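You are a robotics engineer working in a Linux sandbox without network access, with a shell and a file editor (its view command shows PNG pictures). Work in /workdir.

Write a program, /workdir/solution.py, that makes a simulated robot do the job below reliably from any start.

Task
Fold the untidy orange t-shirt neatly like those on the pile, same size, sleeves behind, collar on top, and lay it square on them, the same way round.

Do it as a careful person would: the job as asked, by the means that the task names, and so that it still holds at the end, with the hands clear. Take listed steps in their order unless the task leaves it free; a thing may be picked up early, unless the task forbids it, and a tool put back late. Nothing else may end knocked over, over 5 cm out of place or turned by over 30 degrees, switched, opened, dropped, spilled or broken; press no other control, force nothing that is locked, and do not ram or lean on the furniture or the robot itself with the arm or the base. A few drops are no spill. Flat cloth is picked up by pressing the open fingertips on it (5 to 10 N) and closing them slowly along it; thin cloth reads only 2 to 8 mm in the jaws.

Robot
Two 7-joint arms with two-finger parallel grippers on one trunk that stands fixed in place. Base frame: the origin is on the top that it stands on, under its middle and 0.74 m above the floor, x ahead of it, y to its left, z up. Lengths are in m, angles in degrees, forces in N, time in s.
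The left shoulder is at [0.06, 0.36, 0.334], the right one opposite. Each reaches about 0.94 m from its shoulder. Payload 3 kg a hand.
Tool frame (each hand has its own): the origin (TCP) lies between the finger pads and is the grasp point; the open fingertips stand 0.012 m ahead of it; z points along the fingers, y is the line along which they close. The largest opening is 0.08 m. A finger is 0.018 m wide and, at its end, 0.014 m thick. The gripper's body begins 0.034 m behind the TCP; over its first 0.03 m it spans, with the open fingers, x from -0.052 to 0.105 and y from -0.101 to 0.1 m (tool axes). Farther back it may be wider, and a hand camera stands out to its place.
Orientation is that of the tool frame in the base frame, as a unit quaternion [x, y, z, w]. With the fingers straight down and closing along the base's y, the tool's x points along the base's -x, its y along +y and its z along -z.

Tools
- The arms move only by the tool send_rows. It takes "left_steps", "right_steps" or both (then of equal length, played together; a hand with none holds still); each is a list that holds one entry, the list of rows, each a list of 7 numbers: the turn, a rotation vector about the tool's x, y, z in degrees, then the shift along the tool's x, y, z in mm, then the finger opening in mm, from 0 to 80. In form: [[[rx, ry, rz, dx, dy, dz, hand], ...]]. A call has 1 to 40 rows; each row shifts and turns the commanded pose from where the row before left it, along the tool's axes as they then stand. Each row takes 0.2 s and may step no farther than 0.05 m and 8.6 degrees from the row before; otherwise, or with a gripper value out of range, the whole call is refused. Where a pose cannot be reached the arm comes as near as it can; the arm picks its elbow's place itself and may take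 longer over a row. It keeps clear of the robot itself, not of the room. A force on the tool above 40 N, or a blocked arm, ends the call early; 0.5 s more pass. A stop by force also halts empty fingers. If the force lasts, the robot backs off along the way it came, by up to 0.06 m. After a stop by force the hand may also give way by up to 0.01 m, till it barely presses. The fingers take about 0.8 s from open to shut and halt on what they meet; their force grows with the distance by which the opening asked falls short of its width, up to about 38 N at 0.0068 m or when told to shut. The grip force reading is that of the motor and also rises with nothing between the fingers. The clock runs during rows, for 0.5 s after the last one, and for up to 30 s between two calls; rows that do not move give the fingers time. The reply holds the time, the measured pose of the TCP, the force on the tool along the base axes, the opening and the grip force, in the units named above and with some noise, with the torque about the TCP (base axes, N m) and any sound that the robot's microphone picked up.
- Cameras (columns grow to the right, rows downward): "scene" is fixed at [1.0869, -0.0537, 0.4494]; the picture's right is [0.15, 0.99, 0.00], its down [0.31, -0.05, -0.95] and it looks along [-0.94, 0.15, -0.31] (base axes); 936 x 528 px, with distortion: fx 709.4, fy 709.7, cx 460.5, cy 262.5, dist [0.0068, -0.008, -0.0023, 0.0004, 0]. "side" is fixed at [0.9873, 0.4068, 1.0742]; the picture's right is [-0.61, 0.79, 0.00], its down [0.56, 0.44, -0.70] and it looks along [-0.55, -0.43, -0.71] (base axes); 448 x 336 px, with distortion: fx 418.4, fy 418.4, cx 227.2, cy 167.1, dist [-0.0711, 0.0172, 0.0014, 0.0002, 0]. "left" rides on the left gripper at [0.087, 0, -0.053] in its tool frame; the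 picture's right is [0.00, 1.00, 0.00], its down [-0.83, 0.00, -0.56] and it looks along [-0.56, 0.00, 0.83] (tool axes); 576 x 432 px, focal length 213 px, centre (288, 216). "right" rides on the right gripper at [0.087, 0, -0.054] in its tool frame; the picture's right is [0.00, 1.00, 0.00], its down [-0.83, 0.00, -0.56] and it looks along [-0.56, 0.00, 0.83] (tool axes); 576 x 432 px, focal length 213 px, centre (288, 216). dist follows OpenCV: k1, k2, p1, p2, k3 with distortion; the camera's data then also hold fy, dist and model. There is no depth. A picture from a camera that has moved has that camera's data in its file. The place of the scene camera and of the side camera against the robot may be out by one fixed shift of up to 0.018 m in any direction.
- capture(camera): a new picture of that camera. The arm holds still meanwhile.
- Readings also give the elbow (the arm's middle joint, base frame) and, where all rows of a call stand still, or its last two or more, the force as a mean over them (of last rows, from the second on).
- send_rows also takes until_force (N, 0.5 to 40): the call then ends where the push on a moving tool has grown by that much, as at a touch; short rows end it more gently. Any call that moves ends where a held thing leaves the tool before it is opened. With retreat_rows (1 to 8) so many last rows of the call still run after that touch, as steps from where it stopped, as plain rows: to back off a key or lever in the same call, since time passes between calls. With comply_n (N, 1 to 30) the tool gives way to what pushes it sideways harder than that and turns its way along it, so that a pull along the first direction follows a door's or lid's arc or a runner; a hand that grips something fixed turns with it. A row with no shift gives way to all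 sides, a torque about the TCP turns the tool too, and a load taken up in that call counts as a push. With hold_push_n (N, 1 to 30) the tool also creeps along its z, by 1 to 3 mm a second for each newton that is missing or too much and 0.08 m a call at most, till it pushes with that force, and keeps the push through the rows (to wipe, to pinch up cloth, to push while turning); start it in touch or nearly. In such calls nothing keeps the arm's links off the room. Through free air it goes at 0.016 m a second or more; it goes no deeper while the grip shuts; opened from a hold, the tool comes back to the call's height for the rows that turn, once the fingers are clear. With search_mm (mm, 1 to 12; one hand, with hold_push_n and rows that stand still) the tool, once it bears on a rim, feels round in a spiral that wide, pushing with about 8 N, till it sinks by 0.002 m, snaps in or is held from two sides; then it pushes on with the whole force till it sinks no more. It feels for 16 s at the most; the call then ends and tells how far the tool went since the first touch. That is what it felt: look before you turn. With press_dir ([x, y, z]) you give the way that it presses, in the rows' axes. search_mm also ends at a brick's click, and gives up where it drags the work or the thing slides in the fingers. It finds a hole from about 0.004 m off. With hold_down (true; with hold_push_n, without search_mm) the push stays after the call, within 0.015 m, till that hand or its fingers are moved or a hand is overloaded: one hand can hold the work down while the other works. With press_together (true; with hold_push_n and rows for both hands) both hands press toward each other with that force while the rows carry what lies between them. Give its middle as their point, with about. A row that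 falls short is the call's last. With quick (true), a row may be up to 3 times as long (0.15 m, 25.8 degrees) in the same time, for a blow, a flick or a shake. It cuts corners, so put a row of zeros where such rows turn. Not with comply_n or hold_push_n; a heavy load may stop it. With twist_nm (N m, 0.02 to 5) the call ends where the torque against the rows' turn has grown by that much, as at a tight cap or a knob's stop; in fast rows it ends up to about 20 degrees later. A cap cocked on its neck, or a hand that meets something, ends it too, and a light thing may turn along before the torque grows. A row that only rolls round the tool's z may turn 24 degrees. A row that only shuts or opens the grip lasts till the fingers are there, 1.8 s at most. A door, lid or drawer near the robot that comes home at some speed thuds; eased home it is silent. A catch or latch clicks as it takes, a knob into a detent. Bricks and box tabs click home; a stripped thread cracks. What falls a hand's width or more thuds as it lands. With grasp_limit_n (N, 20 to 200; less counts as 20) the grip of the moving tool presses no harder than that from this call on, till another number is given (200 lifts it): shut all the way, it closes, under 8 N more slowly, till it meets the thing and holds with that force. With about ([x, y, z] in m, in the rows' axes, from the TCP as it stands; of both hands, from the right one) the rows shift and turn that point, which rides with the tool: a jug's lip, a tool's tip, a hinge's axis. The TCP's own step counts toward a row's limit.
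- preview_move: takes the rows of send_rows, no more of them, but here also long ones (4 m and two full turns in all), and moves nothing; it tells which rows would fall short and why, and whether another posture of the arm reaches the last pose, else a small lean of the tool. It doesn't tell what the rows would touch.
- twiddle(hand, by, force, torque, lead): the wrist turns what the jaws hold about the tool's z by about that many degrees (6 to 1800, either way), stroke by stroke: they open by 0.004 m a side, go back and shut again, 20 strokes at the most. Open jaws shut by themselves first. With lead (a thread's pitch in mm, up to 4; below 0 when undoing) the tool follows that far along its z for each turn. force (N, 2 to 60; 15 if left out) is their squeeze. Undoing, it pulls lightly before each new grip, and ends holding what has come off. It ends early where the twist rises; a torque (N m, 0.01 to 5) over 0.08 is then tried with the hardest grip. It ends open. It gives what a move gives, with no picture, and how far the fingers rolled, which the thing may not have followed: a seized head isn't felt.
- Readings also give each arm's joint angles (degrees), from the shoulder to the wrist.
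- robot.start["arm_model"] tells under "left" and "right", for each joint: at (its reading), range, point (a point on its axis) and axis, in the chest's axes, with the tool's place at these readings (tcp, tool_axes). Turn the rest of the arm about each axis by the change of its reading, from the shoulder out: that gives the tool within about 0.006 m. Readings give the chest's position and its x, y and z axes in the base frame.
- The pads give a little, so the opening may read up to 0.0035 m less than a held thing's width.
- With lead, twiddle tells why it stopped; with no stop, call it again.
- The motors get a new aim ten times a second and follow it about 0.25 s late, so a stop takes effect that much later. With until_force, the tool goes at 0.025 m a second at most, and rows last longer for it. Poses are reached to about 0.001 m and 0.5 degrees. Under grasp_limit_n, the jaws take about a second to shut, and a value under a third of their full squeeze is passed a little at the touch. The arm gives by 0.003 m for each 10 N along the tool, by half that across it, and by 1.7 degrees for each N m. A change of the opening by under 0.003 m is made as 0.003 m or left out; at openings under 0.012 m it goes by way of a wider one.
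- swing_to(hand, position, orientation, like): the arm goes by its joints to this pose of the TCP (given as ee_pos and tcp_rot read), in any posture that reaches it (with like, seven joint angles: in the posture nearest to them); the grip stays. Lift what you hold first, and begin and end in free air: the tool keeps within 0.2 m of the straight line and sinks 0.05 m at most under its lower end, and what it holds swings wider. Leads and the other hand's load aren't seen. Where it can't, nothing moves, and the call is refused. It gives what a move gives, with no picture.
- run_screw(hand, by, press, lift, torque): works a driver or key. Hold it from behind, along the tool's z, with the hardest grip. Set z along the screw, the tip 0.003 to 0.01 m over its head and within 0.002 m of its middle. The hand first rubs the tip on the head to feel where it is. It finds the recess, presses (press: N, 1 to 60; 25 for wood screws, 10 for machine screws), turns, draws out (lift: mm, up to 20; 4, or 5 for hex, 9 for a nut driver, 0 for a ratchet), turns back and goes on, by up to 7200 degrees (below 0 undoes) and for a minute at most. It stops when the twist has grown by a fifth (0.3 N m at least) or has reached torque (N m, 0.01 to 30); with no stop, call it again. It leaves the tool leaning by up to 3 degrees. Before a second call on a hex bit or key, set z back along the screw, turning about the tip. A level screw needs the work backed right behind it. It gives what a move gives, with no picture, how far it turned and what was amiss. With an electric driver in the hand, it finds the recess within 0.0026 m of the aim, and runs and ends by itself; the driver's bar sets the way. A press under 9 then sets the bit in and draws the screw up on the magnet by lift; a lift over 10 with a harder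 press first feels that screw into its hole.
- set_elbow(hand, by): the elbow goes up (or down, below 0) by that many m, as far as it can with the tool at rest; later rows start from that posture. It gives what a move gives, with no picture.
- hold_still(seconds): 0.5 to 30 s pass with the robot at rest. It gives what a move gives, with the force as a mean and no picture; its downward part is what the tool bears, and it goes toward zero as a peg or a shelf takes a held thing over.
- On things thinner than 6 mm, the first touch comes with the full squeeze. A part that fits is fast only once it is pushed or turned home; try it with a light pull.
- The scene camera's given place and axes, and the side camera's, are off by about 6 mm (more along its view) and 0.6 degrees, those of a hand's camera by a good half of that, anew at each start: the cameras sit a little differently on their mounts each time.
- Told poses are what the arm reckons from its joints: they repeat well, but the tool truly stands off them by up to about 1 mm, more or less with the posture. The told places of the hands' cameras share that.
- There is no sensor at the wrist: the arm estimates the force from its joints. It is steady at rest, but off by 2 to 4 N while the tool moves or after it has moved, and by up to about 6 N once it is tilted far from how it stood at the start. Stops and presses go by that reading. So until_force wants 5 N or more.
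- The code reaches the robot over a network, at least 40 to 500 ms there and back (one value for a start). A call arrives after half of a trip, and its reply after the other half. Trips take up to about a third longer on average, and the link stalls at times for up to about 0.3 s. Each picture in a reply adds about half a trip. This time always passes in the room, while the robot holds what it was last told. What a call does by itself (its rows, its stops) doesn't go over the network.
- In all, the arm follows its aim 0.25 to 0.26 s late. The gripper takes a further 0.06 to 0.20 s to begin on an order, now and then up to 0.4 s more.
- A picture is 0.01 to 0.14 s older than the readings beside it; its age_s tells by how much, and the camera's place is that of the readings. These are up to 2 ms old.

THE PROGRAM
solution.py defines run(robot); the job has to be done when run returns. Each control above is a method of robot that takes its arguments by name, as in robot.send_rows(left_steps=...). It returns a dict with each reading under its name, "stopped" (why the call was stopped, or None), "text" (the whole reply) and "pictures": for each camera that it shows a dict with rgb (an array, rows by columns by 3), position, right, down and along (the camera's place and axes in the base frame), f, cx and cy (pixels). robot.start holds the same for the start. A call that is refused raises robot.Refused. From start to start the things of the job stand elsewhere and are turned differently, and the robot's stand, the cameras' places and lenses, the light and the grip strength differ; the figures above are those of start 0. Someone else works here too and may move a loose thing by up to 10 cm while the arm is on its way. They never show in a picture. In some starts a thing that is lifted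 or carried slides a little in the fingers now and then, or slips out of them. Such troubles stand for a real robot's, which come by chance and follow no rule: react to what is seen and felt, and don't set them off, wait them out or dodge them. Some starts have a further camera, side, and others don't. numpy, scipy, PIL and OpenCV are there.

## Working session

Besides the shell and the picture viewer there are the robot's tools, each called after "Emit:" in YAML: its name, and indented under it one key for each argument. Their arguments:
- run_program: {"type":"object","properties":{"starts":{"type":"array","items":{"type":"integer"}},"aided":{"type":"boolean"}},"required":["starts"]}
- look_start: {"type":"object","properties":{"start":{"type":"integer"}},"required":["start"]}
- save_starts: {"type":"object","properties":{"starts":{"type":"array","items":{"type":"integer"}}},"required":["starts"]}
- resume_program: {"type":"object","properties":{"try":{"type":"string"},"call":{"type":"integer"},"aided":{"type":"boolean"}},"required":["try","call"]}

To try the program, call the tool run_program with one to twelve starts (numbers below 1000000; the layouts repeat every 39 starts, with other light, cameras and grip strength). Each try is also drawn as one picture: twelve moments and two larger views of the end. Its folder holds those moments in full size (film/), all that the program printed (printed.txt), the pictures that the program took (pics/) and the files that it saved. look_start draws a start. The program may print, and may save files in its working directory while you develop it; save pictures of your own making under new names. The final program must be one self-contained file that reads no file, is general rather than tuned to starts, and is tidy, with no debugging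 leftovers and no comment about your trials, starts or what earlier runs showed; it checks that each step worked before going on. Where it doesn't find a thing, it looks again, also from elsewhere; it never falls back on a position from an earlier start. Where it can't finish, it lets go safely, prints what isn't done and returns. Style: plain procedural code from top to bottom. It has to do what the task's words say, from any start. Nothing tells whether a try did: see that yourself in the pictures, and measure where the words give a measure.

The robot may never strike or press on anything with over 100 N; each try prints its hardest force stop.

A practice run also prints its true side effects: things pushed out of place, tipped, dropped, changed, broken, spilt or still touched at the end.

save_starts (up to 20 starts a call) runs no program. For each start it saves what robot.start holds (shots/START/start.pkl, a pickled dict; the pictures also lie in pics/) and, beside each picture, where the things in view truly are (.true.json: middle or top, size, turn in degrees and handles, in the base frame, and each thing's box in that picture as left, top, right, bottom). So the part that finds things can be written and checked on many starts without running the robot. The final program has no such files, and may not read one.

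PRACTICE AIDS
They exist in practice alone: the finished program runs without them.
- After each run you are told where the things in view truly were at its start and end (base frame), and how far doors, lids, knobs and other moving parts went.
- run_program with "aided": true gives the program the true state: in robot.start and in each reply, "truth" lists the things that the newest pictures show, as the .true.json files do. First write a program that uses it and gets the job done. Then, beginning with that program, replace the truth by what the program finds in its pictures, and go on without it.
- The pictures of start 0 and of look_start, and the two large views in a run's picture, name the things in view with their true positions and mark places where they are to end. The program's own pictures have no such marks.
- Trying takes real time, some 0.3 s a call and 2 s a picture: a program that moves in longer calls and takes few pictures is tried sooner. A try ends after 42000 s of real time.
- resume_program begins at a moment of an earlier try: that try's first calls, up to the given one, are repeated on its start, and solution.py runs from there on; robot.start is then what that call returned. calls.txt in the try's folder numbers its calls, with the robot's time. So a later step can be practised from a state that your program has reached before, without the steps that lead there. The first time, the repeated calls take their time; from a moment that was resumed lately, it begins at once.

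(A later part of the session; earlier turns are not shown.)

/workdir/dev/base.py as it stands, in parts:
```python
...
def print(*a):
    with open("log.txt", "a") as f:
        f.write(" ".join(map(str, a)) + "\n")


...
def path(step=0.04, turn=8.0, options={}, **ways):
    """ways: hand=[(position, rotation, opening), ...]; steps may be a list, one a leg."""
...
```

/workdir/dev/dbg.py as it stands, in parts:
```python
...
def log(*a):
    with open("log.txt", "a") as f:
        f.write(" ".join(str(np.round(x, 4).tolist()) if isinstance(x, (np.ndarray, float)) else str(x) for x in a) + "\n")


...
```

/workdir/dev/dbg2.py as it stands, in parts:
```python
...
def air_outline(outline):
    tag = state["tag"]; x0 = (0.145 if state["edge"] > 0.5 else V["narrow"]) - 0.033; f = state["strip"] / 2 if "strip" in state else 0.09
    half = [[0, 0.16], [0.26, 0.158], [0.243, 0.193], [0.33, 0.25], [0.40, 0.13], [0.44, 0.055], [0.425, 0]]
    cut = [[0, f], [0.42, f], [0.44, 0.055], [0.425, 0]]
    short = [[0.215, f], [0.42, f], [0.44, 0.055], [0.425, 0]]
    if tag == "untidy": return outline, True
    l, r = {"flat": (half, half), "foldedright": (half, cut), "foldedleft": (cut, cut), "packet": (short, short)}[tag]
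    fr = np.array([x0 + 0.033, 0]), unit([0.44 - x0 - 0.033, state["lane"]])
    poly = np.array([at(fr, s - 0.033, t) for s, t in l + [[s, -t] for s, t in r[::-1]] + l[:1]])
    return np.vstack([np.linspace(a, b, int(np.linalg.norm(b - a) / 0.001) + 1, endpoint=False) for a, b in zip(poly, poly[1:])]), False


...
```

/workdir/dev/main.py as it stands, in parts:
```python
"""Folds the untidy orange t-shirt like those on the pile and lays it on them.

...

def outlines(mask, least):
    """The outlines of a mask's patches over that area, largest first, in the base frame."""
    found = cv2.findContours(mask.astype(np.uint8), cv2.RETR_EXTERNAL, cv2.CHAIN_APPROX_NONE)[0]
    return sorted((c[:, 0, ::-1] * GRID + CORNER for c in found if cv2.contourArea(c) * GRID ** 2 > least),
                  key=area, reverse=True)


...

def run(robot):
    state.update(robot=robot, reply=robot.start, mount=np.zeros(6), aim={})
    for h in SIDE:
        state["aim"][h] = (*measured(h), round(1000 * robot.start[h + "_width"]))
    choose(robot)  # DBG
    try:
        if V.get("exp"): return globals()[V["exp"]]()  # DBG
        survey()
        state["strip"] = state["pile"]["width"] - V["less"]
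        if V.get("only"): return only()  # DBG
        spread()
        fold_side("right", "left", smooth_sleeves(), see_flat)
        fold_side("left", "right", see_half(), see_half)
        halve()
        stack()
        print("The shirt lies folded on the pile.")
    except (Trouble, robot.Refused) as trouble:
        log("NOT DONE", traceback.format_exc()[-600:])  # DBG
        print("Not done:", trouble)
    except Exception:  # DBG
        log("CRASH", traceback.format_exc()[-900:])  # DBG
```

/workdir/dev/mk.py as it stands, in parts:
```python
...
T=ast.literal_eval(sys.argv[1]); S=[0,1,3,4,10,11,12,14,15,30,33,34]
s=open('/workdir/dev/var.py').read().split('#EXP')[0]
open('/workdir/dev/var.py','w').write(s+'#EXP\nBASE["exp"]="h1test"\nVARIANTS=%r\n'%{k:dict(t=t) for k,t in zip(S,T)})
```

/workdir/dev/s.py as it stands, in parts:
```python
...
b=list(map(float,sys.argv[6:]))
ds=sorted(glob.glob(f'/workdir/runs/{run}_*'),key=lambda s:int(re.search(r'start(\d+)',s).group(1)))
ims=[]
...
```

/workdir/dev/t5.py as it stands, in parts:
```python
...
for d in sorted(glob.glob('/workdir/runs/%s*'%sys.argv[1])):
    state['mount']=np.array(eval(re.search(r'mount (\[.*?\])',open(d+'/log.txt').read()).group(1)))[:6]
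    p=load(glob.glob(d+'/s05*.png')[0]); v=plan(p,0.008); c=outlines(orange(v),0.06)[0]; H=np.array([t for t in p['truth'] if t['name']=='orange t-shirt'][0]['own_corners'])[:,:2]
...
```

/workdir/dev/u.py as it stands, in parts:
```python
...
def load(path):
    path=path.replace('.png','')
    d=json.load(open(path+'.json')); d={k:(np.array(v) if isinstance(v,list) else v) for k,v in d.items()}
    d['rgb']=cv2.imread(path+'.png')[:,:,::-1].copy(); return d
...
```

View /workdir/v/b.png

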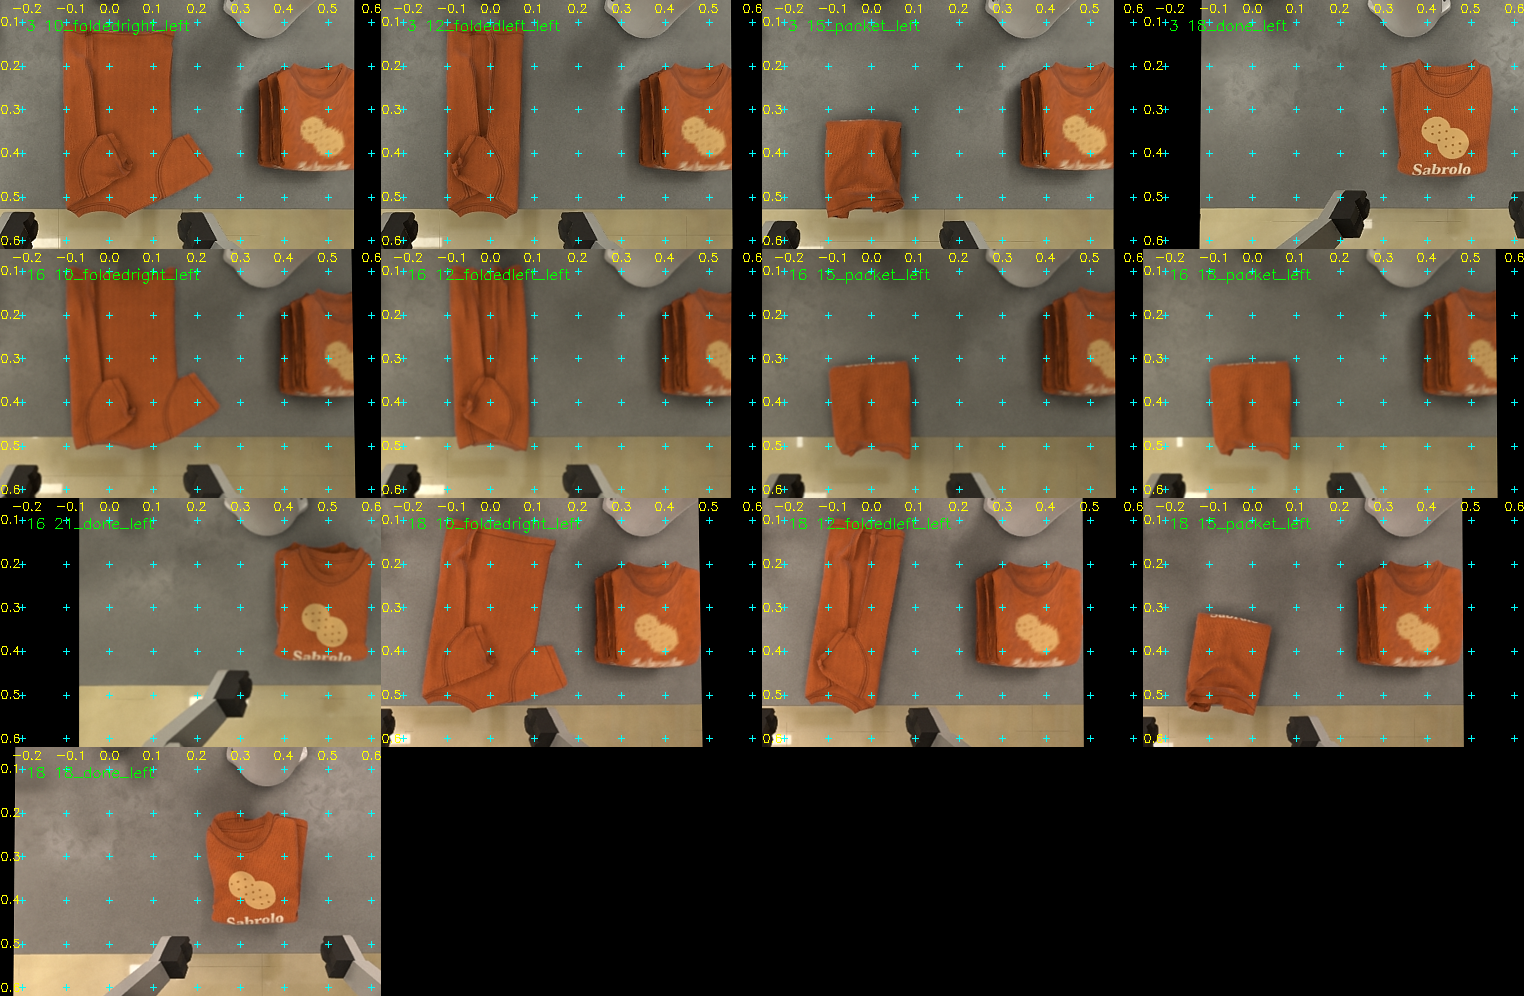

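View /workdir/v/a.png

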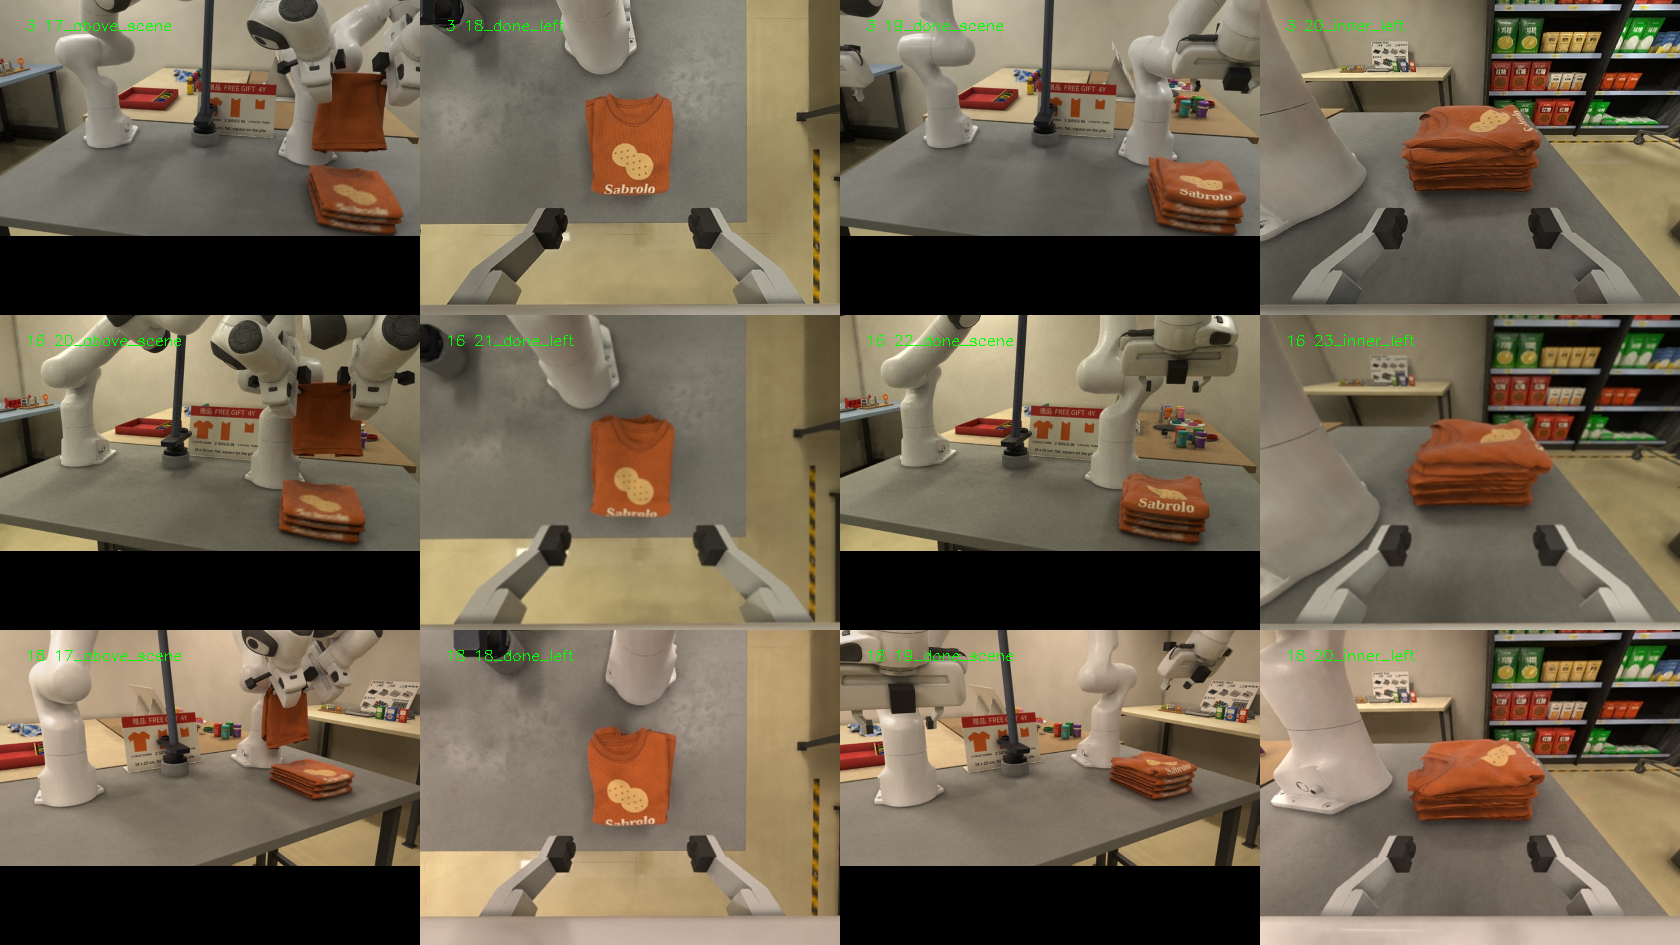

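```bash
cd /workdir; for k in 16 18; do sed -n '/^flat/,$p' runs/016_start$k/log.txt | cut -c1-230 | sed -e "s/ \[[-0-9, ]*\]$//" | grep -v '^overlap\|^pile\|^preview' | tail -n +4; echo; done
```

```text
    r [0.4194, -0.1112, 0.0197] e [0.5, -0.4, 0.3] F [-1.3, -0.1, -0.4] w 0.05 0.1
# hold t=53.4 real=989 
    l [0.4152, 0.1097, 0.0195] e [0.1, 0.5, 0.1] F [1.7, 2.0, 0.1] w 0.0495 0.0
    r [0.4244, -0.0803, 0.0152] e [1.0, 0.4, 1.7] F [-0.9, 0.2, 1.6] w 0.05 0.1
    truth {'centre': [0.324, 0.004, 0.002], 'top_z': 0.019, 'own_corners': [[0.104, -0.157, 0.008], [0.102, 0.154, 0.01], [0.419, 0.257, 0.003], [0.446, -0.24, 0.008]], 'lies_open': 0.96, 'neck': [0.504, 0.013, -0.027]}
flat [0.1016, -0.0059] 1.0 w 0.3141 l 0.4036 False [0.3311, 0.2489] [0.312, 0.2605]
side right seam 0.1568 cuff [0.3311, 0.2489] [0.1016, -0.0059] 1.0
# down t=69.8 real=1128 
    r [0.4326, -0.2408, 0.0173] e [-0.3, 0.3, 1.2] F [-1.2, 0.5, 2.7] w 0.0358 0.0
    l [0.1449, -0.1547, 0.015] e [0.7, -0.8, 1.8] F [1.0, 0.4, 3.4] w 0.0361 0.1
# shut t=71.9 real=1169 
    r [0.4324, -0.2234, 0.0174] e [-0.1, -0.3, 1.3] F [1.0, -1.7, 1.2] w 0.0025 39.2
    l [0.1443, -0.1369, 0.0152] e [0.4, -0.9, 2.0] F [0.5, -2.3, 2.3] w 0.0022 38.7
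# over t=74.9 real=1238 
    l [0.1431, -0.0583, 0.0326] e [0.6, 0.2, 0.6] F [1.4, 0.0, -0.3] w 0.0022 39.2
    r [0.427, 0.0394, 0.0331] e [-1.0, 0.7, 1.1] F [-1.3, 0.7, -2.3] w 0.0025 38.9
    truth {'centre': [0.322, 0.03, 0.004], 'top_z': 0.024, 'own_corners': [[0.103, -0.037, 0.012], [0.095, 0.15, 0.01], [0.42, 0.249, 0.003], [0.422, 0.055, 0.024]], 'lies_open': 0.73, 'neck': [0.504, 0.006, -0.028]}
half [0.0996, 0.0243] 1.0 2.4304 w 0.2457 rough 0.0029
side left seam 0.1572 cuff [0.3187, 0.2495] [0.1011, -0.0108] 2.4304
# down t=97.3 real=1456 
    l [0.4058, 0.2433, 0.0175] e [0.5, -0.5, 1.4] F [1.3, 1.6, 3.5] w 0.0363 0.0
    r [0.1349, 0.1403, 0.0144] e [0.1, 0.4, 1.2] F [-0.8, -1.5, 6.5] w 0.0365 0.1
# shut t=99.8 real=1508 
    l [0.407, 0.2255, 0.0178] e [0.9, -0.4, 1.7] F [1.2, 3.9, 1.0] w 0.0025 31.9
    r [0.1358, 0.1229, 0.0147] e [0.3, 0.9, 1.5] F [-0.3, 0.8, 3.7] w 0.0025 38.8
# over t=103.6 real=1590 
    l [0.4171, -0.0373, 0.0342] e [-0.2, -0.5, 2.2] F [1.3, 2.7, 0.7] w 0.0025 31.5
    r [0.1388, 0.0448, 0.0319] e [-0.0, 1.0, -0.1] F [-1.3, -0.6, -0.2] w 0.0025 38.8
    truth {'centre': [0.321, 0.0, 0.007], 'top_z': 0.035, 'own_corners': [[0.101, -0.032, 0.013], [0.104, 0.015, 0.029], [0.419, -0.054, 0.016], [0.419, 0.04, 0.023]], 'lies_open': 0.47, 'neck': [0.504, 0.011, -0.027]}
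strip [0.0909, -0.0099] 2.25 w 0.1697 l 0.4193 out 0.0021 [[-83, 82], [-85, 84], [-85, 86], [-85, 86], [-85, 85], [-85, 85], [-85, 84], [-85, 82]]
# down t=123.9 real=1858 
    l [0.0998, 0.0556, 0.0171] e [-0.6, 0.2, 3.1] F [1.7, -0.2, 3.8] w 0.04 0.0
    r [0.1046, -0.0747, 0.0161] e [-0.9, -0.5, 2.1] F [-1.0, -1.7, 7.5] w 0.04 0.1
# shut t=125.1 real=1913 
    l [0.1001, 0.0556, 0.0171] e [-0.3, 0.2, 3.1] F [1.7, -0.6, 5.7] w 0.0025 39.0
    r [0.1052, -0.0738, 0.0161] e [-0.3, 0.4, 2.1] F [-1.6, 0.1, 7.4] w 0.0032 38.9
# over t=130.0 real=2094 
    l [0.4831, 0.0719, 0.0439] e [0.2, 1.5, 1.9] F [0.6, 1.4, -0.3] w 0.0024 39.2
    r [0.4882, -0.0593, 0.0407] e [0.2, -0.1, -1.3] F [-1.1, -0.4, 0.9] w 0.0031 39.3
    truth {'centre': [0.408, 0.0, 0.011], 'top_z': 0.033, 'own_corners': [[0.507, -0.029, -0.038], [0.513, 0.028, -0.026], [0.41, -0.053, 0.011], [0.408, 0.039, 0.02]], 'lies_open': 0.25, 'neck': [0.496, 0.01, -0.02]}
packet [0.3148, -0.0059] 3.0 w 0.1768 l 0.2145 out 0.0015 [[-89, 88], [-89, 89], [-87, 84], [-83, 84]]
# STOP t=146.6 real=2296 
    l [0.3249, 0.064, 0.0363] e [-0.3, 1.2, 17.3] F [1.3, -0.1, -0.2] w 0.045 0.1
    r [0.332, -0.0738, 0.0296] e [-0.4, -0.8, 9.9] F [-0.9, -0.9, 0.9] w 0.0448 0.1
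    text: ['left hand out of reach, approached as far as the arm can: row 2 (row 2: the arm would meet the other arm; short by 0.006 m and 0.0 degrees)']
PINCH FAILED
    truth {'centre': [0.407, 0.0, 0.01], 'top_z': 0.033, 'own_corners': [[0.507, -0.032, -0.035], [0.513, 0.025, -0.025], [0.407, -0.054, 0.011], [0.407, 0.039, 0.02]], 'lies_open': 0.25, 'neck': [0.495, 0.007, -0.019]}
packet [0.3128, -0.005] 1.25 w 0.1764 l 0.214 out 0.0017 [[-89, 87], [-88, 89], [-87, 86], [-83, 85]]
# down t=165.0 real=2468 
    l [0.3296, 0.0635, 0.0203] e [0.3, 0.2, 0.9] F [2.6, 0.8, 1.7] w 0.0527 0.1
    r [0.3325, -0.0726, 0.0207] e [0.2, 0.0, 0.6] F [-1.0, -0.4, 1.9] w 0.053 0.1
# shut t=167.2 real=2536 
    l [0.329, 0.063, 0.0213] e [-0.3, -0.3, 1.9] F [2.7, -0.9, 5.1] w 0.0093 38.8
    r [0.3327, -0.0724, 0.0217] e [0.4, 0.2, 1.6] F [-0.2, -0.1, 2.6] w 0.0079 37.2
# above t=177.3 real=2798 
    l [0.159, 0.55, 0.3144] e [1.4, -1.1, 1.9] F [2.1, 0.7, -1.6] w 0.008 34.0
    r [0.1594, 0.4111, 0.3113] e [1.0, 0.0, -1.2] F [-1.0, 2.0, -4.5] w 0.007 33.1
    truth {'centre': [0.144, 0.489, 0.243], 'top_z': 0.323, 'own_corners': [[0.153, 0.463, 0.121], [0.152, 0.531, 0.124], [0.137, 0.434, 0.242], [0.144, 0.529, 0.244]], 'lies_open': 0.09, 'neck': [0.126, 0.507, 0.14]}
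# end t=181.6 real=2940 
    l [0.3635, 0.5515, 0.0989] e [0.9, -0.7, 1.4] F [0.3, -0.4, 0.3] w 0.0079 33.5
    r [0.3651, 0.4123, 0.0968] e [1.7, 0.1, -0.7] F [-0.9, 2.0, -0.8] w 0.0069 33.4
    truth {'centre': [0.305, 0.487, 0.075], 'top_z': 0.095, 'own_corners': [[0.193, 0.454, 0.071], [0.193, 0.53, 0.069], [0.303, 0.43, 0.079], [0.299, 0.525, 0.074]], 'lies_open': 0.26, 'neck': [0.194, 0.504, 0.07]}
final 0.0775 s -0.0184 -0.01 t -0.0098 -0.0025 mark [0.0475, -0.0082]
# STOP t=193.7 real=3037 
    l [0.5666, 0.4795, 0.3211] e [52.7, -2.2, 204.2] F [1.9, 4.8, -0.6] w 0.0799 0.1
    r [0.4499, -0.3995, 0.2803] e [-0.1, 0.5, 0.3] F [-1.6, -0.4, -0.7] w 0.08 0.1
    text: ['left hand out of reach, approached as far as the arm can: row 8 (row 8: the arm is stretched; short by 0.007 m and 2.0 degrees)']

    r [0.399, -0.1701, 0.0193] e [-0.5, -0.6, -0.1] F [0.5, -0.5, 0.8] w 0.0498 0.0
# hold t=56.1 real=1021 
    l [0.4406, 0.0461, 0.0192] e [0.1, -0.5, -0.2] F [-0.5, -0.4, 0.5] w 0.0498 0.1
    r [0.4106, -0.1411, 0.0151] e [0.6, -0.1, 1.6] F [-0.3, 0.2, 7.3] w 0.0497 0.1
    truth {'centre': [0.329, -0.045, 0.003], 'top_z': 0.015, 'own_corners': [[0.079, -0.152, 0.011], [0.149, 0.156, 0.01], [0.486, 0.177, 0.006], [0.38, -0.312, 0.005]], 'lies_open': 0.99, 'neck': [0.519, -0.086, 0.002]}
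flat [0.1105, -0.0022] -11.25 w 0.3159 l 0.429 False [0.3154, 0.2552] [0.32, 0.2545]
side right seam 0.1578 cuff [0.3154, 0.2552] [0.1105, -0.0022] -11.25
# down t=72.6 real=1136 
    r [0.3678, -0.306, 0.0171] e [0.2, -0.6, 1.0] F [-0.9, 0.6, 5.2] w 0.0357 0.1
    l [0.1205, -0.1573, 0.0146] e [0.0, -0.4, 1.4] F [-0.8, 0.4, 3.6] w 0.0357 0.1
# shut t=74.8 real=1177 
    r [0.371, -0.2883, 0.0173] e [-0.1, -0.6, 1.2] F [-1.4, 0.7, 4.6] w 0.0021 36.1
    l [0.1238, -0.1404, 0.0149] e [-0.2, -1.1, 1.7] F [-0.7, -1.6, 1.8] w 0.0023 37.6
# over t=77.8 real=1253 
    l [0.1393, -0.0622, 0.0321] e [-0.0, -0.1, 0.1] F [-1.0, -1.5, 2.1] w 0.0023 37.0
    r [0.4241, -0.0193, 0.0333] e [-0.4, 0.3, 1.3] F [-0.1, 1.2, 1.8] w 0.0021 36.2
    truth {'centre': [0.333, -0.017, 0.005], 'top_z': 0.027, 'own_corners': [[0.105, -0.043, 0.022], [0.142, 0.15, 0.01], [0.485, 0.169, 0.006], [0.427, 0.001, 0.019]], 'lies_open': 0.74, 'neck': [0.519, -0.093, 0.002]}
half [0.1148, 0.0217] -9.25 -8.5665 w 0.2461 rough 0.0026
side left seam 0.1568 cuff [0.3331, 0.2411] [0.1097, -0.0118] -8.5665
# down t=95.1 real=1428 
    l [0.4698, 0.1703, 0.0171] e [-0.1, 0.6, 1.0] F [-0.3, 0.1, 5.8] w 0.0359 0.6
    r [0.1711, 0.1287, 0.0148] e [-0.4, -0.7, 1.6] F [0.2, -0.4, 3.6] w 0.0356 0.7
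# shut t=97.2 real=1481 
    l [0.4677, 0.1526, 0.017] e [0.5, 0.7, 0.9] F [-0.1, 0.3, 4.2] w 0.0026 36.4
    r [0.169, 0.112, 0.0148] e [0.2, 0.4, 1.6] F [0.5, 1.6, 5.3] w 0.0032 35.4
# over t=100.2 real=1539 
    l [0.4319, -0.0905, 0.0315] e [1.3, 0.2, -0.5] F [-0.1, -1.5, 1.6] w 0.0026 36.2
    r [0.1575, 0.0349, 0.0315] e [0.2, -0.8, -0.5] F [-0.6, -0.3, 0.9] w 0.0032 34.7
    truth {'centre': [0.328, -0.044, 0.007], 'top_z': 0.025, 'own_corners': [[0.106, -0.029, 0.013], [0.12, 0.009, 0.023], [0.431, -0.121, 0.021], [0.426, 0.002, 0.017]], 'lies_open': 0.49, 'neck': [0.521, -0.088, 0.002]}
strip [0.1053, -0.0072] -9.75 w 0.168 l 0.4357 out 0.0048 [[-87, 85], [-88, 85], [-85, 84], [-84, 84], [-83, 83], [-84, 84], [-83, 83], [-82, 84], [-78, 81]]
# down t=115.1 real=1647 
    l [0.128, 0.0533, 0.0183] e [-0.0, -0.6, 1.6] F [-0.6, 0.7, 5.1] w 0.0399 0.0
    r [0.1064, -0.0723, 0.0183] e [0.1, 0.0, 1.8] F [-0.1, 0.4, 2.8] w 0.0399 0.0
# shut t=116.3 real=1672 
    l [0.1285, 0.0529, 0.0175] e [0.5, -1.0, 0.8] F [0.8, -0.8, 5.6] w 0.0025 37.8
    r [0.1065, -0.0723, 0.0178] e [0.2, 0.0, 1.3] F [0.1, 0.8, 1.9] w 0.0031 38.1
# over t=121.1 real=1849 
    l [0.5046, -0.0099, 0.0428] e [0.2, 0.9, 0.8] F [-1.2, -1.4, 1.0] w 0.0023 38.0
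    r [0.4821, -0.1379, 0.0407] e [-0.7, -0.9, -1.3] F [-0.2, -0.3, 1.4] w 0.003 38.0
    truth {'centre': [0.414, -0.059, 0.012], 'top_z': 0.037, 'own_corners': [[0.54, -0.111, 0.01], [0.535, -0.062, -0.001], [0.419, -0.121, 0.016], [0.415, 0.006, 0.014]], 'lies_open': 0.25, 'neck': [0.506, -0.087, 0.002]}
packet [0.3255, -0.0425] -10.0 w 0.1687 l 0.2206 out 0.0013 [[-85, 84], [-84, 85], [-84, 83], [-83, 83]]
# down t=138.9 real=2082 
    l [0.3516, 0.0214, 0.0198] e [0.5, -0.7, 1.0] F [-1.7, -0.7, 4.0] w 0.0445 0.1
    r [0.3278, -0.1113, 0.0209] e [0.3, 0.6, 1.1] F [-0.5, -0.5, 4.7] w 0.045 0.0
# shut t=140.6 real=2172 
    l [0.3519, 0.0203, 0.0201] e [0.8, -1.8, 1.3] F [0.1, -0.7, 5.8] w 0.0068 32.4
    r [0.3285, -0.1111, 0.0222] e [1.0, 0.8, 2.4] F [1.2, 1.3, 5.7] w 0.0078 38.3
# above t=147.9 real=2459 
    l [0.2065, 0.4014, 0.3102] e [-0.9, -0.2, -0.7] F [1.5, -1.6, -0.5] w 0.0065 31.8
    r [0.2063, 0.2635, 0.3086] e [-1.3, 1.9, -2.3] F [1.5, 3.1, 1.7] w 0.0072 38.1
    truth {'centre': [0.19, 0.334, 0.228], 'top_z': 0.32, 'own_corners': [[0.19, 0.301, 0.096], [0.191, 0.385, 0.108], [0.185, 0.282, 0.192], [0.187, 0.392, 0.227]], 'lies_open': 0.08, 'neck': [0.169, 0.311, 0.129]}
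# end t=152.2 real=2594 
    l [0.4117, 0.4015, 0.0947] e [-0.7, -0.4, -1.2] F [-1.1, -2.0, 1.0] w 0.0065 31.6
    r [0.4111, 0.2631, 0.0944] e [-1.5, 1.2, -1.5] F [-1.2, 1.6, 2.8] w 0.0072 37.8
    truth {'centre': [0.34, 0.333, 0.074], 'top_z': 0.097, 'own_corners': [[0.217, 0.295, 0.072], [0.226, 0.384, 0.073], [0.308, 0.278, 0.072], [0.334, 0.391, 0.076]], 'lies_open': 0.27, 'neck': [0.238, 0.307, 0.074]}
final 0.0759 s -0.0055 -0.0038 t -0.0115 0.0069 mark [0.0574, 0.007]
# STOP t=167.4 real=2759 
    l [0.5784, 0.3314, 0.32] e [15.6, -0.4, 203.1] F [0.2, -2.6, 0.2] w 0.08 0.0
    r [0.4503, -0.3981, 0.2825] e [0.3, 1.9, 2.5] F [0.8, 0.9, 0.8] w 0.08 0.1
    text: ['left hand out of reach, approached as far as the arm can: row 7 (row 7: the arm is stretched; short by 0.015 m and 4.0 degrees)']
```

```bash
cd /workdir; python3 dev/s.py 016 3,16,18 'foldedleft|15_packet' 3 560 0.08 0.58 -0.25 0.2 0.01
```

```text
6
```

View /workdir/v/a.png

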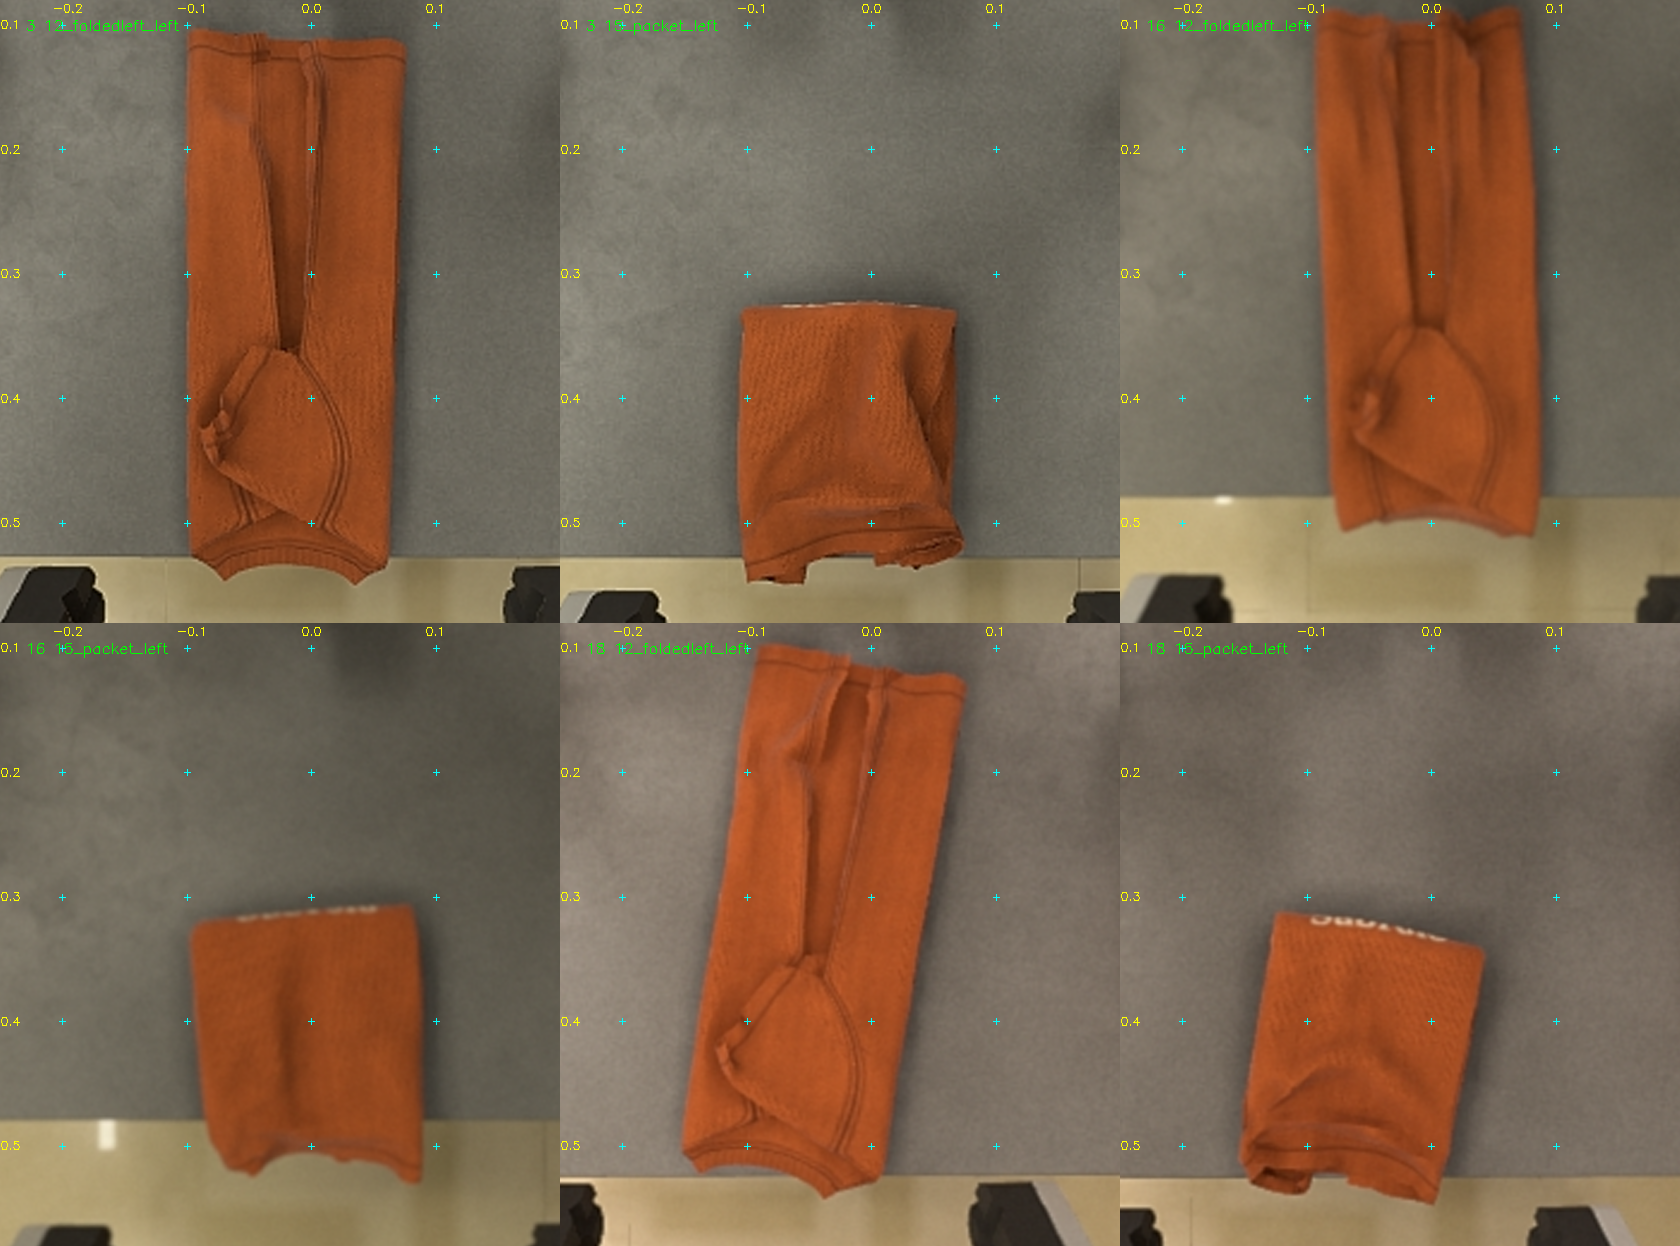

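```bash
cd /workdir; cat > dev/a1.py <<'EOF'
# fold-line calibration: a1.py RUN...
import sys,re,glob,json,importlib.util
sys.path.insert(0,'/workdir/dev')
from u import *
src=open('/workdir/dev/main.py').read()
src='\n'.join(l for l in src.split('\n') if '# DBG' not in l or l.strip().startswith('except'))
src=src[:src.index('def run(robot)')]
M={}; exec(src,M)
def tr(p): return max((t for t in p['truth'] if t['name']=='orange t-shirt'),key=lambda t:t['centre'][2])
def get(d,tag,z):
    fs=sorted(glob.glob(d+f'/s*_{tag}_left.png'))
    if not fs: return None
    p=load(fs[-1] if tag=='flat' else fs[0])
    v=M['plan'](p,z)
    c=min(M['outlines'](M['orange'](v),0.025),key=lambda c:np.linalg.norm(M['centre'](c)-[0.3,0]))
    return c,tr(p)
def edges(c,fr,ss):
    s,t=M['local'](fr,c)
    return [[round(1000*f(t[np.abs(s-x)<0.006])) if (np.abs(s-x)<0.006).any() else 0 for x in ss] for f in (np.min,np.max)]
for run in sys.argv[1:]:
  for d in sorted(glob.glob(f'/workdir/runs/{run}_*'),key=lambda s:int(re.search(r'start(\d+)',s).group(1))):
    L=open(d+'/log.txt').read()
    if '\nstrip' not in L: continue
    M['state']['mount']=np.array(json.loads(re.findall(r'mount (\[.*?\])',L)[-1]))[:6]
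    ss=(0.03,0.12,0.22,0.31,0.385)
    c0,t0=get(d,'flat',0.003); c1,t1=get(d,'foldedright',0.004); c2,t2=get(d,'foldedleft',0.006)
    k0=np.array(t0['own_corners'])[:,:2]; k1=np.array(t1['own_corners'])[:,:2]; k2=np.array(t2['own_corners'])[:,:2]
    n0,n1,n2=(np.array(t['neck'][:2]) for t in (t0,t1,t2))
    h0=(k0[0]+k0[1])/2; f0=h0,M['unit'](n0-h0)
    e0=edges(c0,f0,ss[:3])
    # after the right fold: material axis from the left seam and the neck
    e=edges(c1,f0,ss)
    h1=M['at'](f0,0,(e[1][0]-e0[1][0])/1000); f1=h1,M['unit'](n1-h1)
    e1=edges(c1,f1,ss)
    fs,w=M['oblong'](c2,[1,0],0.34)
    e2=edges(c2,fs,ss)
    loc=lambda p:np.round(1000*np.array(M['local'](fs,p))).astype(int).tolist()
    hemoff=((e2[1][0]-loc(k2[1])[1])-(loc(k2[0])[1]-e2[0][0]))/2
    print(d[-11:].rjust(12),'flat',e0[0][::2],e0[1][::2],'ax %.1f'%(M['heading'](M['oblong'](c0,[1,0],0.21)[0][1])-M['heading'](f0[1])),'| shift',e[1][0]-e0[1][0],round(1000*M['local'](f0,n1)[1]),'R',e1[0],'seam',e1[1][:3:2],'| w',np.subtract(e2[1],e2[0]).tolist(),'hem off',hemoff,'neck',loc(n2)[1],'corn',loc(k2[0])[1],loc(k2[1])[1],'tips',loc(k2[2]),loc(k2[3]))
EOF
python3 dev/a1.py 013 016; grep -h -o "'side': ([^)]*)\|'bend': ([^)]*)\|'less': [-0-9.]*" runs/013_start{0,1,2,4,13,18,22,27,35,38}/log.txt | paste - - -
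```

```text
 /013_start0 flat [-158, -160] [159, 161] ax -0.2 | shift -4 -7 R [-88, -88, -82, -80, -76] seam [159, 161] | w [179, 181, 181, 179, 176] hem off -6.5 neck -13 corn -30 44 tips [338, -34] [319, 53]
 /013_start1 flat [-163, -162] [157, 158] ax 1.1 | shift -4 -7 R [-95, -95, -89, -83, -80] seam [157, 159] | w [175, 183, 182, 178, 174] hem off 5.0 neck -9 corn -27 18 tips [340, -39] [325, 48]
 /013_start2 flat [-165, -167] [153, 155] ax -0.4 | shift -4 -6 R [-96, -96, -96, -93, -91] seam [153, 155] | w [178, 181, 183, 177, 175] hem off 5.0 neck 4 corn -31 19 tips [330, -45] [335, 45]
 /013_start4 flat [-163, -160] [158, 156] ax 0.4 | shift -7 -1 R [-90, -90, -85, -84, -83] seam [158, 157] | w [179, 180, 181, 178, 175] hem off 0.0 neck -10 corn -23 24 tips [362, 65] [330, 59]
 013_start13 flat [-161, -164] [156, 161] ax -0.6 | shift -7 -9 R [-83, -84, -83, -80, -76] seam [157, 160] | w [177, 180, 182, 181, 177] hem off -10.0 neck -13 corn -20 39 tips [333, -44] [328, 51]
 013_start18 flat [-165, -164] [159, 160] ax 0.9 | shift -9 -7 R [-89, -90, -85, -81, -77] seam [159, 162] | w [178, 180, 181, 180, 175] hem off -1.5 neck -15 corn -18 25 tips [342, -28] [320, 48]
 013_start22 flat [-159, -165] [158, 157] ax -0.7 | shift -2 -5 R [-92, -94, -93, -91, -88] seam [157, 156] | w [176, 179, 182, 179, 175] hem off 4.0 neck -1 corn -28 18 tips [328, -50] [332, 43]
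 013_start27 flat [-158, -164] [148, 162] ax -0.7 | shift -4 -7 R [-91, -90, -89, -87, -86] seam [149, 160] | w [177, 177, 178, 173, 170] hem off -11.0 neck -1 corn -35 56 tips [321, -42] [325, 32]
 013_start35 flat [-160, -162] [160, 160] ax -0.4 | shift -8 -6 R [-88, -82, -83, -81, -79] seam [160, 160] | w [177, 173, 177, 175, 174] hem off 1.5 neck -9 corn -28 24 tips [344, -46] [327, 42]
 013_start38 flat [-157, -162] [148, 163] ax 0.1 | shift -1 -7 R [-93, -91, -84, -81, -77] seam [149, 160] | w [176, 177, 179, 176, 170] hem off 10.0 neck -13 corn -44 26 tips [329, -44] [313, 33]
 /016_start3 flat [-161, -166] [153, 158] ax -0.6 | shift -4 -7 R [-97, -94, -91, -88, -85] seam [153, 156] | w [174, 172, 167, 165, 161] hem off 11.0 neck -2 corn -30 14 tips [324, -63] [324, 44]
 016_start16 flat [-162, -166] [154, 155] ax -0.8 | shift -5 -7 R [-93, -94, -92, -91, -86] seam [155, 154] | w [167, 172, 170, 171, 165] hem off -1.0 neck 5 corn -23 24 tips [326, -57] [330, 37]
 016_start18 flat [-163, -162] [155, 162] ax 1.0 | shift -7 -7 R [-97, -91, -84, -79, -74] seam [154, 162] | w [174, 171, 168, 168, 168] hem off 0.5 neck -9 corn -21 18 tips [340, -57] [314, 63]
'side': (0.008, 36, 0.0012, 0.8, 0)	'bend': (0.004, 0.004)	'less': -0.002
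'side': (0.008, 36, 0.0012, 0.8, 0)	'bend': (0.004, 0.004)	'less': -0.002
'side': (0.006, 30, 0.001, 0.8, 0)	'bend': (0.004, 0.004)	'less': -0.002
'side': (0.008, 36, 0.0012, 0.8, 0)	'bend': (0.004, 0.004)	'less': -0.002
'side': (0.008, 36, 0.0012, 0.9, 0)	'bend': (0.004, 0.004)	'less': -0.002
'side': (0.008, 36, 0.0012, 0.8, 0)	'bend': (0.004, 0.004)	'less': -0.002
'side': (0.006, 30, 0.001, 0.8, 0)	'bend': (0.004, 0.004)	'less': -0.002
'side': (0.008, 36, 0.0012, 0.7, 0)	'bend': (0.004, 0.004)	'less': -0.002
'side': (0.008, 36, 0.0012, 0.8, 0)	'bend': (0.004, 0.004)	'less': -0.002
'side': (0.008, 36, 0.0012, 0.8, 0)	'bend': (0.004, 0.004)	'less': -0.002
```

```bash
cd /workdir; sed -n '/^def see_half/,/^def halve/p' keep/main_013.py; for k in 0 22 35; do grep -A12 '^side left' runs/013_start$k/log.txt | cut -c1-200 | sed -e "s/ \[[-0-9, ]*\]$//"; done
```

```text
def see_half():
    """Outline and frame of the shirt with its right side folded in; the frame's axis is that of the strip to be."""
    outline = see_shirt(0.004)[0]
    frame, width = oblong(outline, [1, 0], 0.21)
    s, t = local(frame, outline)
    side = outline[(s > 0.02) & (s < min(0.38, state["edge"] - frame[0][0])) & (t < 0)]
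    fold = line(side, frame[1])
    log("half", frame[0], heading(frame[1]), heading(fold[1]), "w", width, "rough", np.abs(local(fold, side)[1]).max())  # DBG
    if abs(width - (BODY + state["strip"]) / 2) > 0.035 or np.abs(local(fold, side)[1]).max() > 0.03:
        raise Trouble("the right side is not folded in straight")
    return outline, (at(fold, local(fold, frame[0])[0], state["strip"] / 2), fold[1])


def fold_side(near, far, seen, see):
    """Folds one side in: the hand on that side takes the cuff, the other one the side seam by the hem."""
    sign, fold = SIDE[near], state["strip"] / 2
    for attempt in range(4):
        outline, frame = see() if attempt else seen
        state["tag"] = "side" + near  # DBG
        a, across = heading(frame[1]), sign * leftward(frame[1])
        inset, opening, height, arc, roll = V["side"]
        inset, opening = inset + 0.002 * attempt, opening + 4 * attempt
        s, t = local(frame, outline)
        seam = np.median(sign * t[(s > 0.03) & (s < 0.1) & (sign * t > 0)])
        cuff = cuff_tip(outline, frame, sign)
        log("side", near, "seam", seam, "cuff", cuff, frame[0], a)  # DBG
        go(**{near: [([*at(frame, 0.36, sign * 0.26), 0.2], down(a, 30), opening)],
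              far: [([*at(frame, 0.2, -sign * 0.08), 0.2], down(a + sign * 110), opening)]})
        choices = [{near: tips(at(frame, cuff[0] - 0.004, sign * (cuff[1] - inset)), height, down(a, 30), opening),
                    far: tips(at(frame, up, sign * (seam - inset)), height, down(a + sign * 179, -lean), opening)}
                   for up, lean in ((V["hem_s"], 0), (V["hem_s"], 15), (0.06, 15), (0.06, 28), (0.08, 28), (0.1, 28))]
        done = pinch(choices, attempt < 3, sweep=-across * opening / 2000)
        if done:
            ways = {}
            for h in SIDE:
                p, r, _ = state["aim"][h]
                flap = sign * local(frame, p[:2])[1] - fold
                ways[h] = []
                for q in np.linspace(0, np.pi, 13)[1:]:
                    share = (1 - np.cos(q)) / 2
                    ways[h].append((np.array([*(p[:2] - across * share * (2 * flap - V["bend"][h == far])), 0.014 + 0.018 * share + arc * flap * np.sin(q)]),
                                    Rot.from_rotvec([-sign * roll * share, 0, 0], degrees=True) * r, 0))
                    ways[h][-1][0][2] += AIR  # DBG
            done = fold_over(ways)
            let_go(SIDE, -0.015 * across if done else (0, 0), 26)
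        go(**{near: [([*at(frame, 0.36, sign * 0.15), 0.2], down(a, 30), 80)],
              far: [([*at(frame, 0.22, -sign * 0.12), 0.2], down(a + sign * 110), 80)]})
        if done:
            state["was"] = frame; state["tag"] = "folded" + near  # DBG
            return
    raise Trouble(f"the {near} side could not be folded in")


def halve():
side left seam 0.1568 cuff [0.3367, 0.2343] [0.1238, -0.0114] 2.9656
overlap 0.8975
# down t=94.8 real=1235 
    l [0.4445, 0.232, 0.0168] e [0.1, 0.2, 0.7] F [-0.7, 1.1, 5.6] w 0.0365 0.1
    r [0.1562, 0.1403, 0.0146] e [0.1, 1.0, 1.4] F [-0.2, 0.7, 4.8] w 0.036 0.1
# shut t=97.0 real=1296 
    l [0.4459, 0.2138, 0.0169] e [0.5, -0.0, 0.8] F [-0.5, 2.8, 3.3] w 0.0026 18.7
    r [0.1573, 0.1223, 0.0149] e [0.3, 1.0, 1.7] F [-0.1, 0.1, 3.7] w 0.0023 37.4
# over t=100.1 real=1397 
    l [0.4572, -0.0191, 0.0314] e [-0.2, -0.4, -0.6] F [-0.2, -0.5, 0.6] w 0.0026 18.7
    r [0.1611, 0.0436, 0.0324] e [0.1, 0.0, 0.4] F [2.1, -0.1, 2.9] w 0.0023 37.9
    truth {'centre': [0.342, 0.003, 0.007], 'top_z': 0.03, 'own_corners': [[0.123, -0.037, 0.014], [0.124, 0.037, 0.03], [0.456, -0.026, 0.028], [0.433, 0.06, 0.017]], 'lies_open': 0.51, 'neck': [0.54
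strip [0.1171, -0.0071] 2.5 w 0.1796 l 0.4391 out 0.0023 [[-88, 89], [-90, 90], [-92, 89], [-90, 91], [-89, 90], [-89, 89], [-89, 89], [-87, 87], [-86, 85]]
side left seam 0.1583 cuff [0.3191, 0.2531] [0.1155, -0.0132] 2.761
overlap 0.8533
# down t=110.5 real=1373 
    l [0.4202, 0.2491, 0.0195] e [1.9, 0.3, 3.6] F [3.4, 2.5, 10.0] w 0.0302 0.2
    r [0.1483, 0.142, 0.0146] e [0.2, 1.1, 1.6] F [0.5, 0.0, 4.9] w 0.0302 0.7
# shut t=117.5 real=1570 
    l [0.4198, 0.234, 0.019] e [0.8, 0.2, 2.8] F [2.3, 3.4, 8.9] w 0.0017 36.4
    r [0.1488, 0.1277, 0.0148] e [-0.0, 1.8, 1.8] F [-0.8, 3.0, 5.6] w 0.0037 4.1
# over t=120.7 real=1666 
    l [0.4314, -0.0464, 0.033] e [-1.1, -0.2, 1.0] F [1.9, 0.8, 0.8] w 0.0017 35.6
    r [0.1538, 0.036, 0.0313] e [0.6, 0.8, -0.7] F [-0.8, 2.9, -0.5] w 0.0036 3.8
    truth {'centre': [0.334, 0.0, 0.007], 'top_z': 0.025, 'own_corners': [[0.115, -0.037, 0.012], [0.124, 0.009, 0.015], [0.44, -0.046, 0.023], [0.44, 0.047, 0.019]], 'lies_open': 0.52, 'neck': [0.532
strip [0.1096, -0.0092] 2.25 w 0.1793 l 0.4337 out 0.0024 [[-88, 86], [-89, 90], [-89, 89], [-91, 89], [-91, 90], [-89, 90], [-89, 89], [-88, 88], [-86, 77]]
side left seam 0.1537 cuff [0.3331, 0.2404] [0.1176, -0.0096] 2.4777
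overlap 0.9237
# down t=96.0 real=1201 
    l [0.4364, 0.2368, 0.017] e [0.1, -0.0, 0.9] F [-1.0, 1.2, 2.8] w 0.0363 0.1
    r [0.1511, 0.1378, 0.0148] e [-0.2, 0.1, 1.6] F [-0.3, -0.6, 5.6] w 0.0358 0.9
# shut t=98.4 real=1264 
    l [0.4382, 0.2184, 0.0171] e [1.1, -0.5, 1.0] F [-2.0, 2.5, 3.8] w 0.005 1.9
    r [0.1517, 0.1211, 0.0149] e [-0.4, 1.4, 1.7] F [0.2, 1.4, 7.4] w 0.0033 20.8
# over t=101.4 real=1348 
    l [0.4493, -0.0259, 0.0331] e [1.6, -0.1, 1.1] F [-0.7, 0.9, 0.8] w 0.005 1.9
    r [0.1558, 0.0477, 0.0324] e [0.7, -0.6, 0.4] F [-0.6, 0.4, 1.7] w 0.0033 21.1
    truth {'centre': [0.342, 0.003, 0.007], 'top_z': 0.029, 'own_corners': [[0.121, -0.032, 0.015], [0.12, 0.02, 0.019], [0.458, -0.04, 0.018], [0.439, 0.048, 0.022]], 'lies_open': 0.5, 'neck': [0.54,
strip [0.113, -0.0042] 1.75 w 0.1749 l 0.4375 out 0.0014 [[-88, 87], [-87, 87], [-86, 86], [-88, 87], [-88, 88], [-87, 87], [-87, 88], [-87, 88], [-86, 85]]
```

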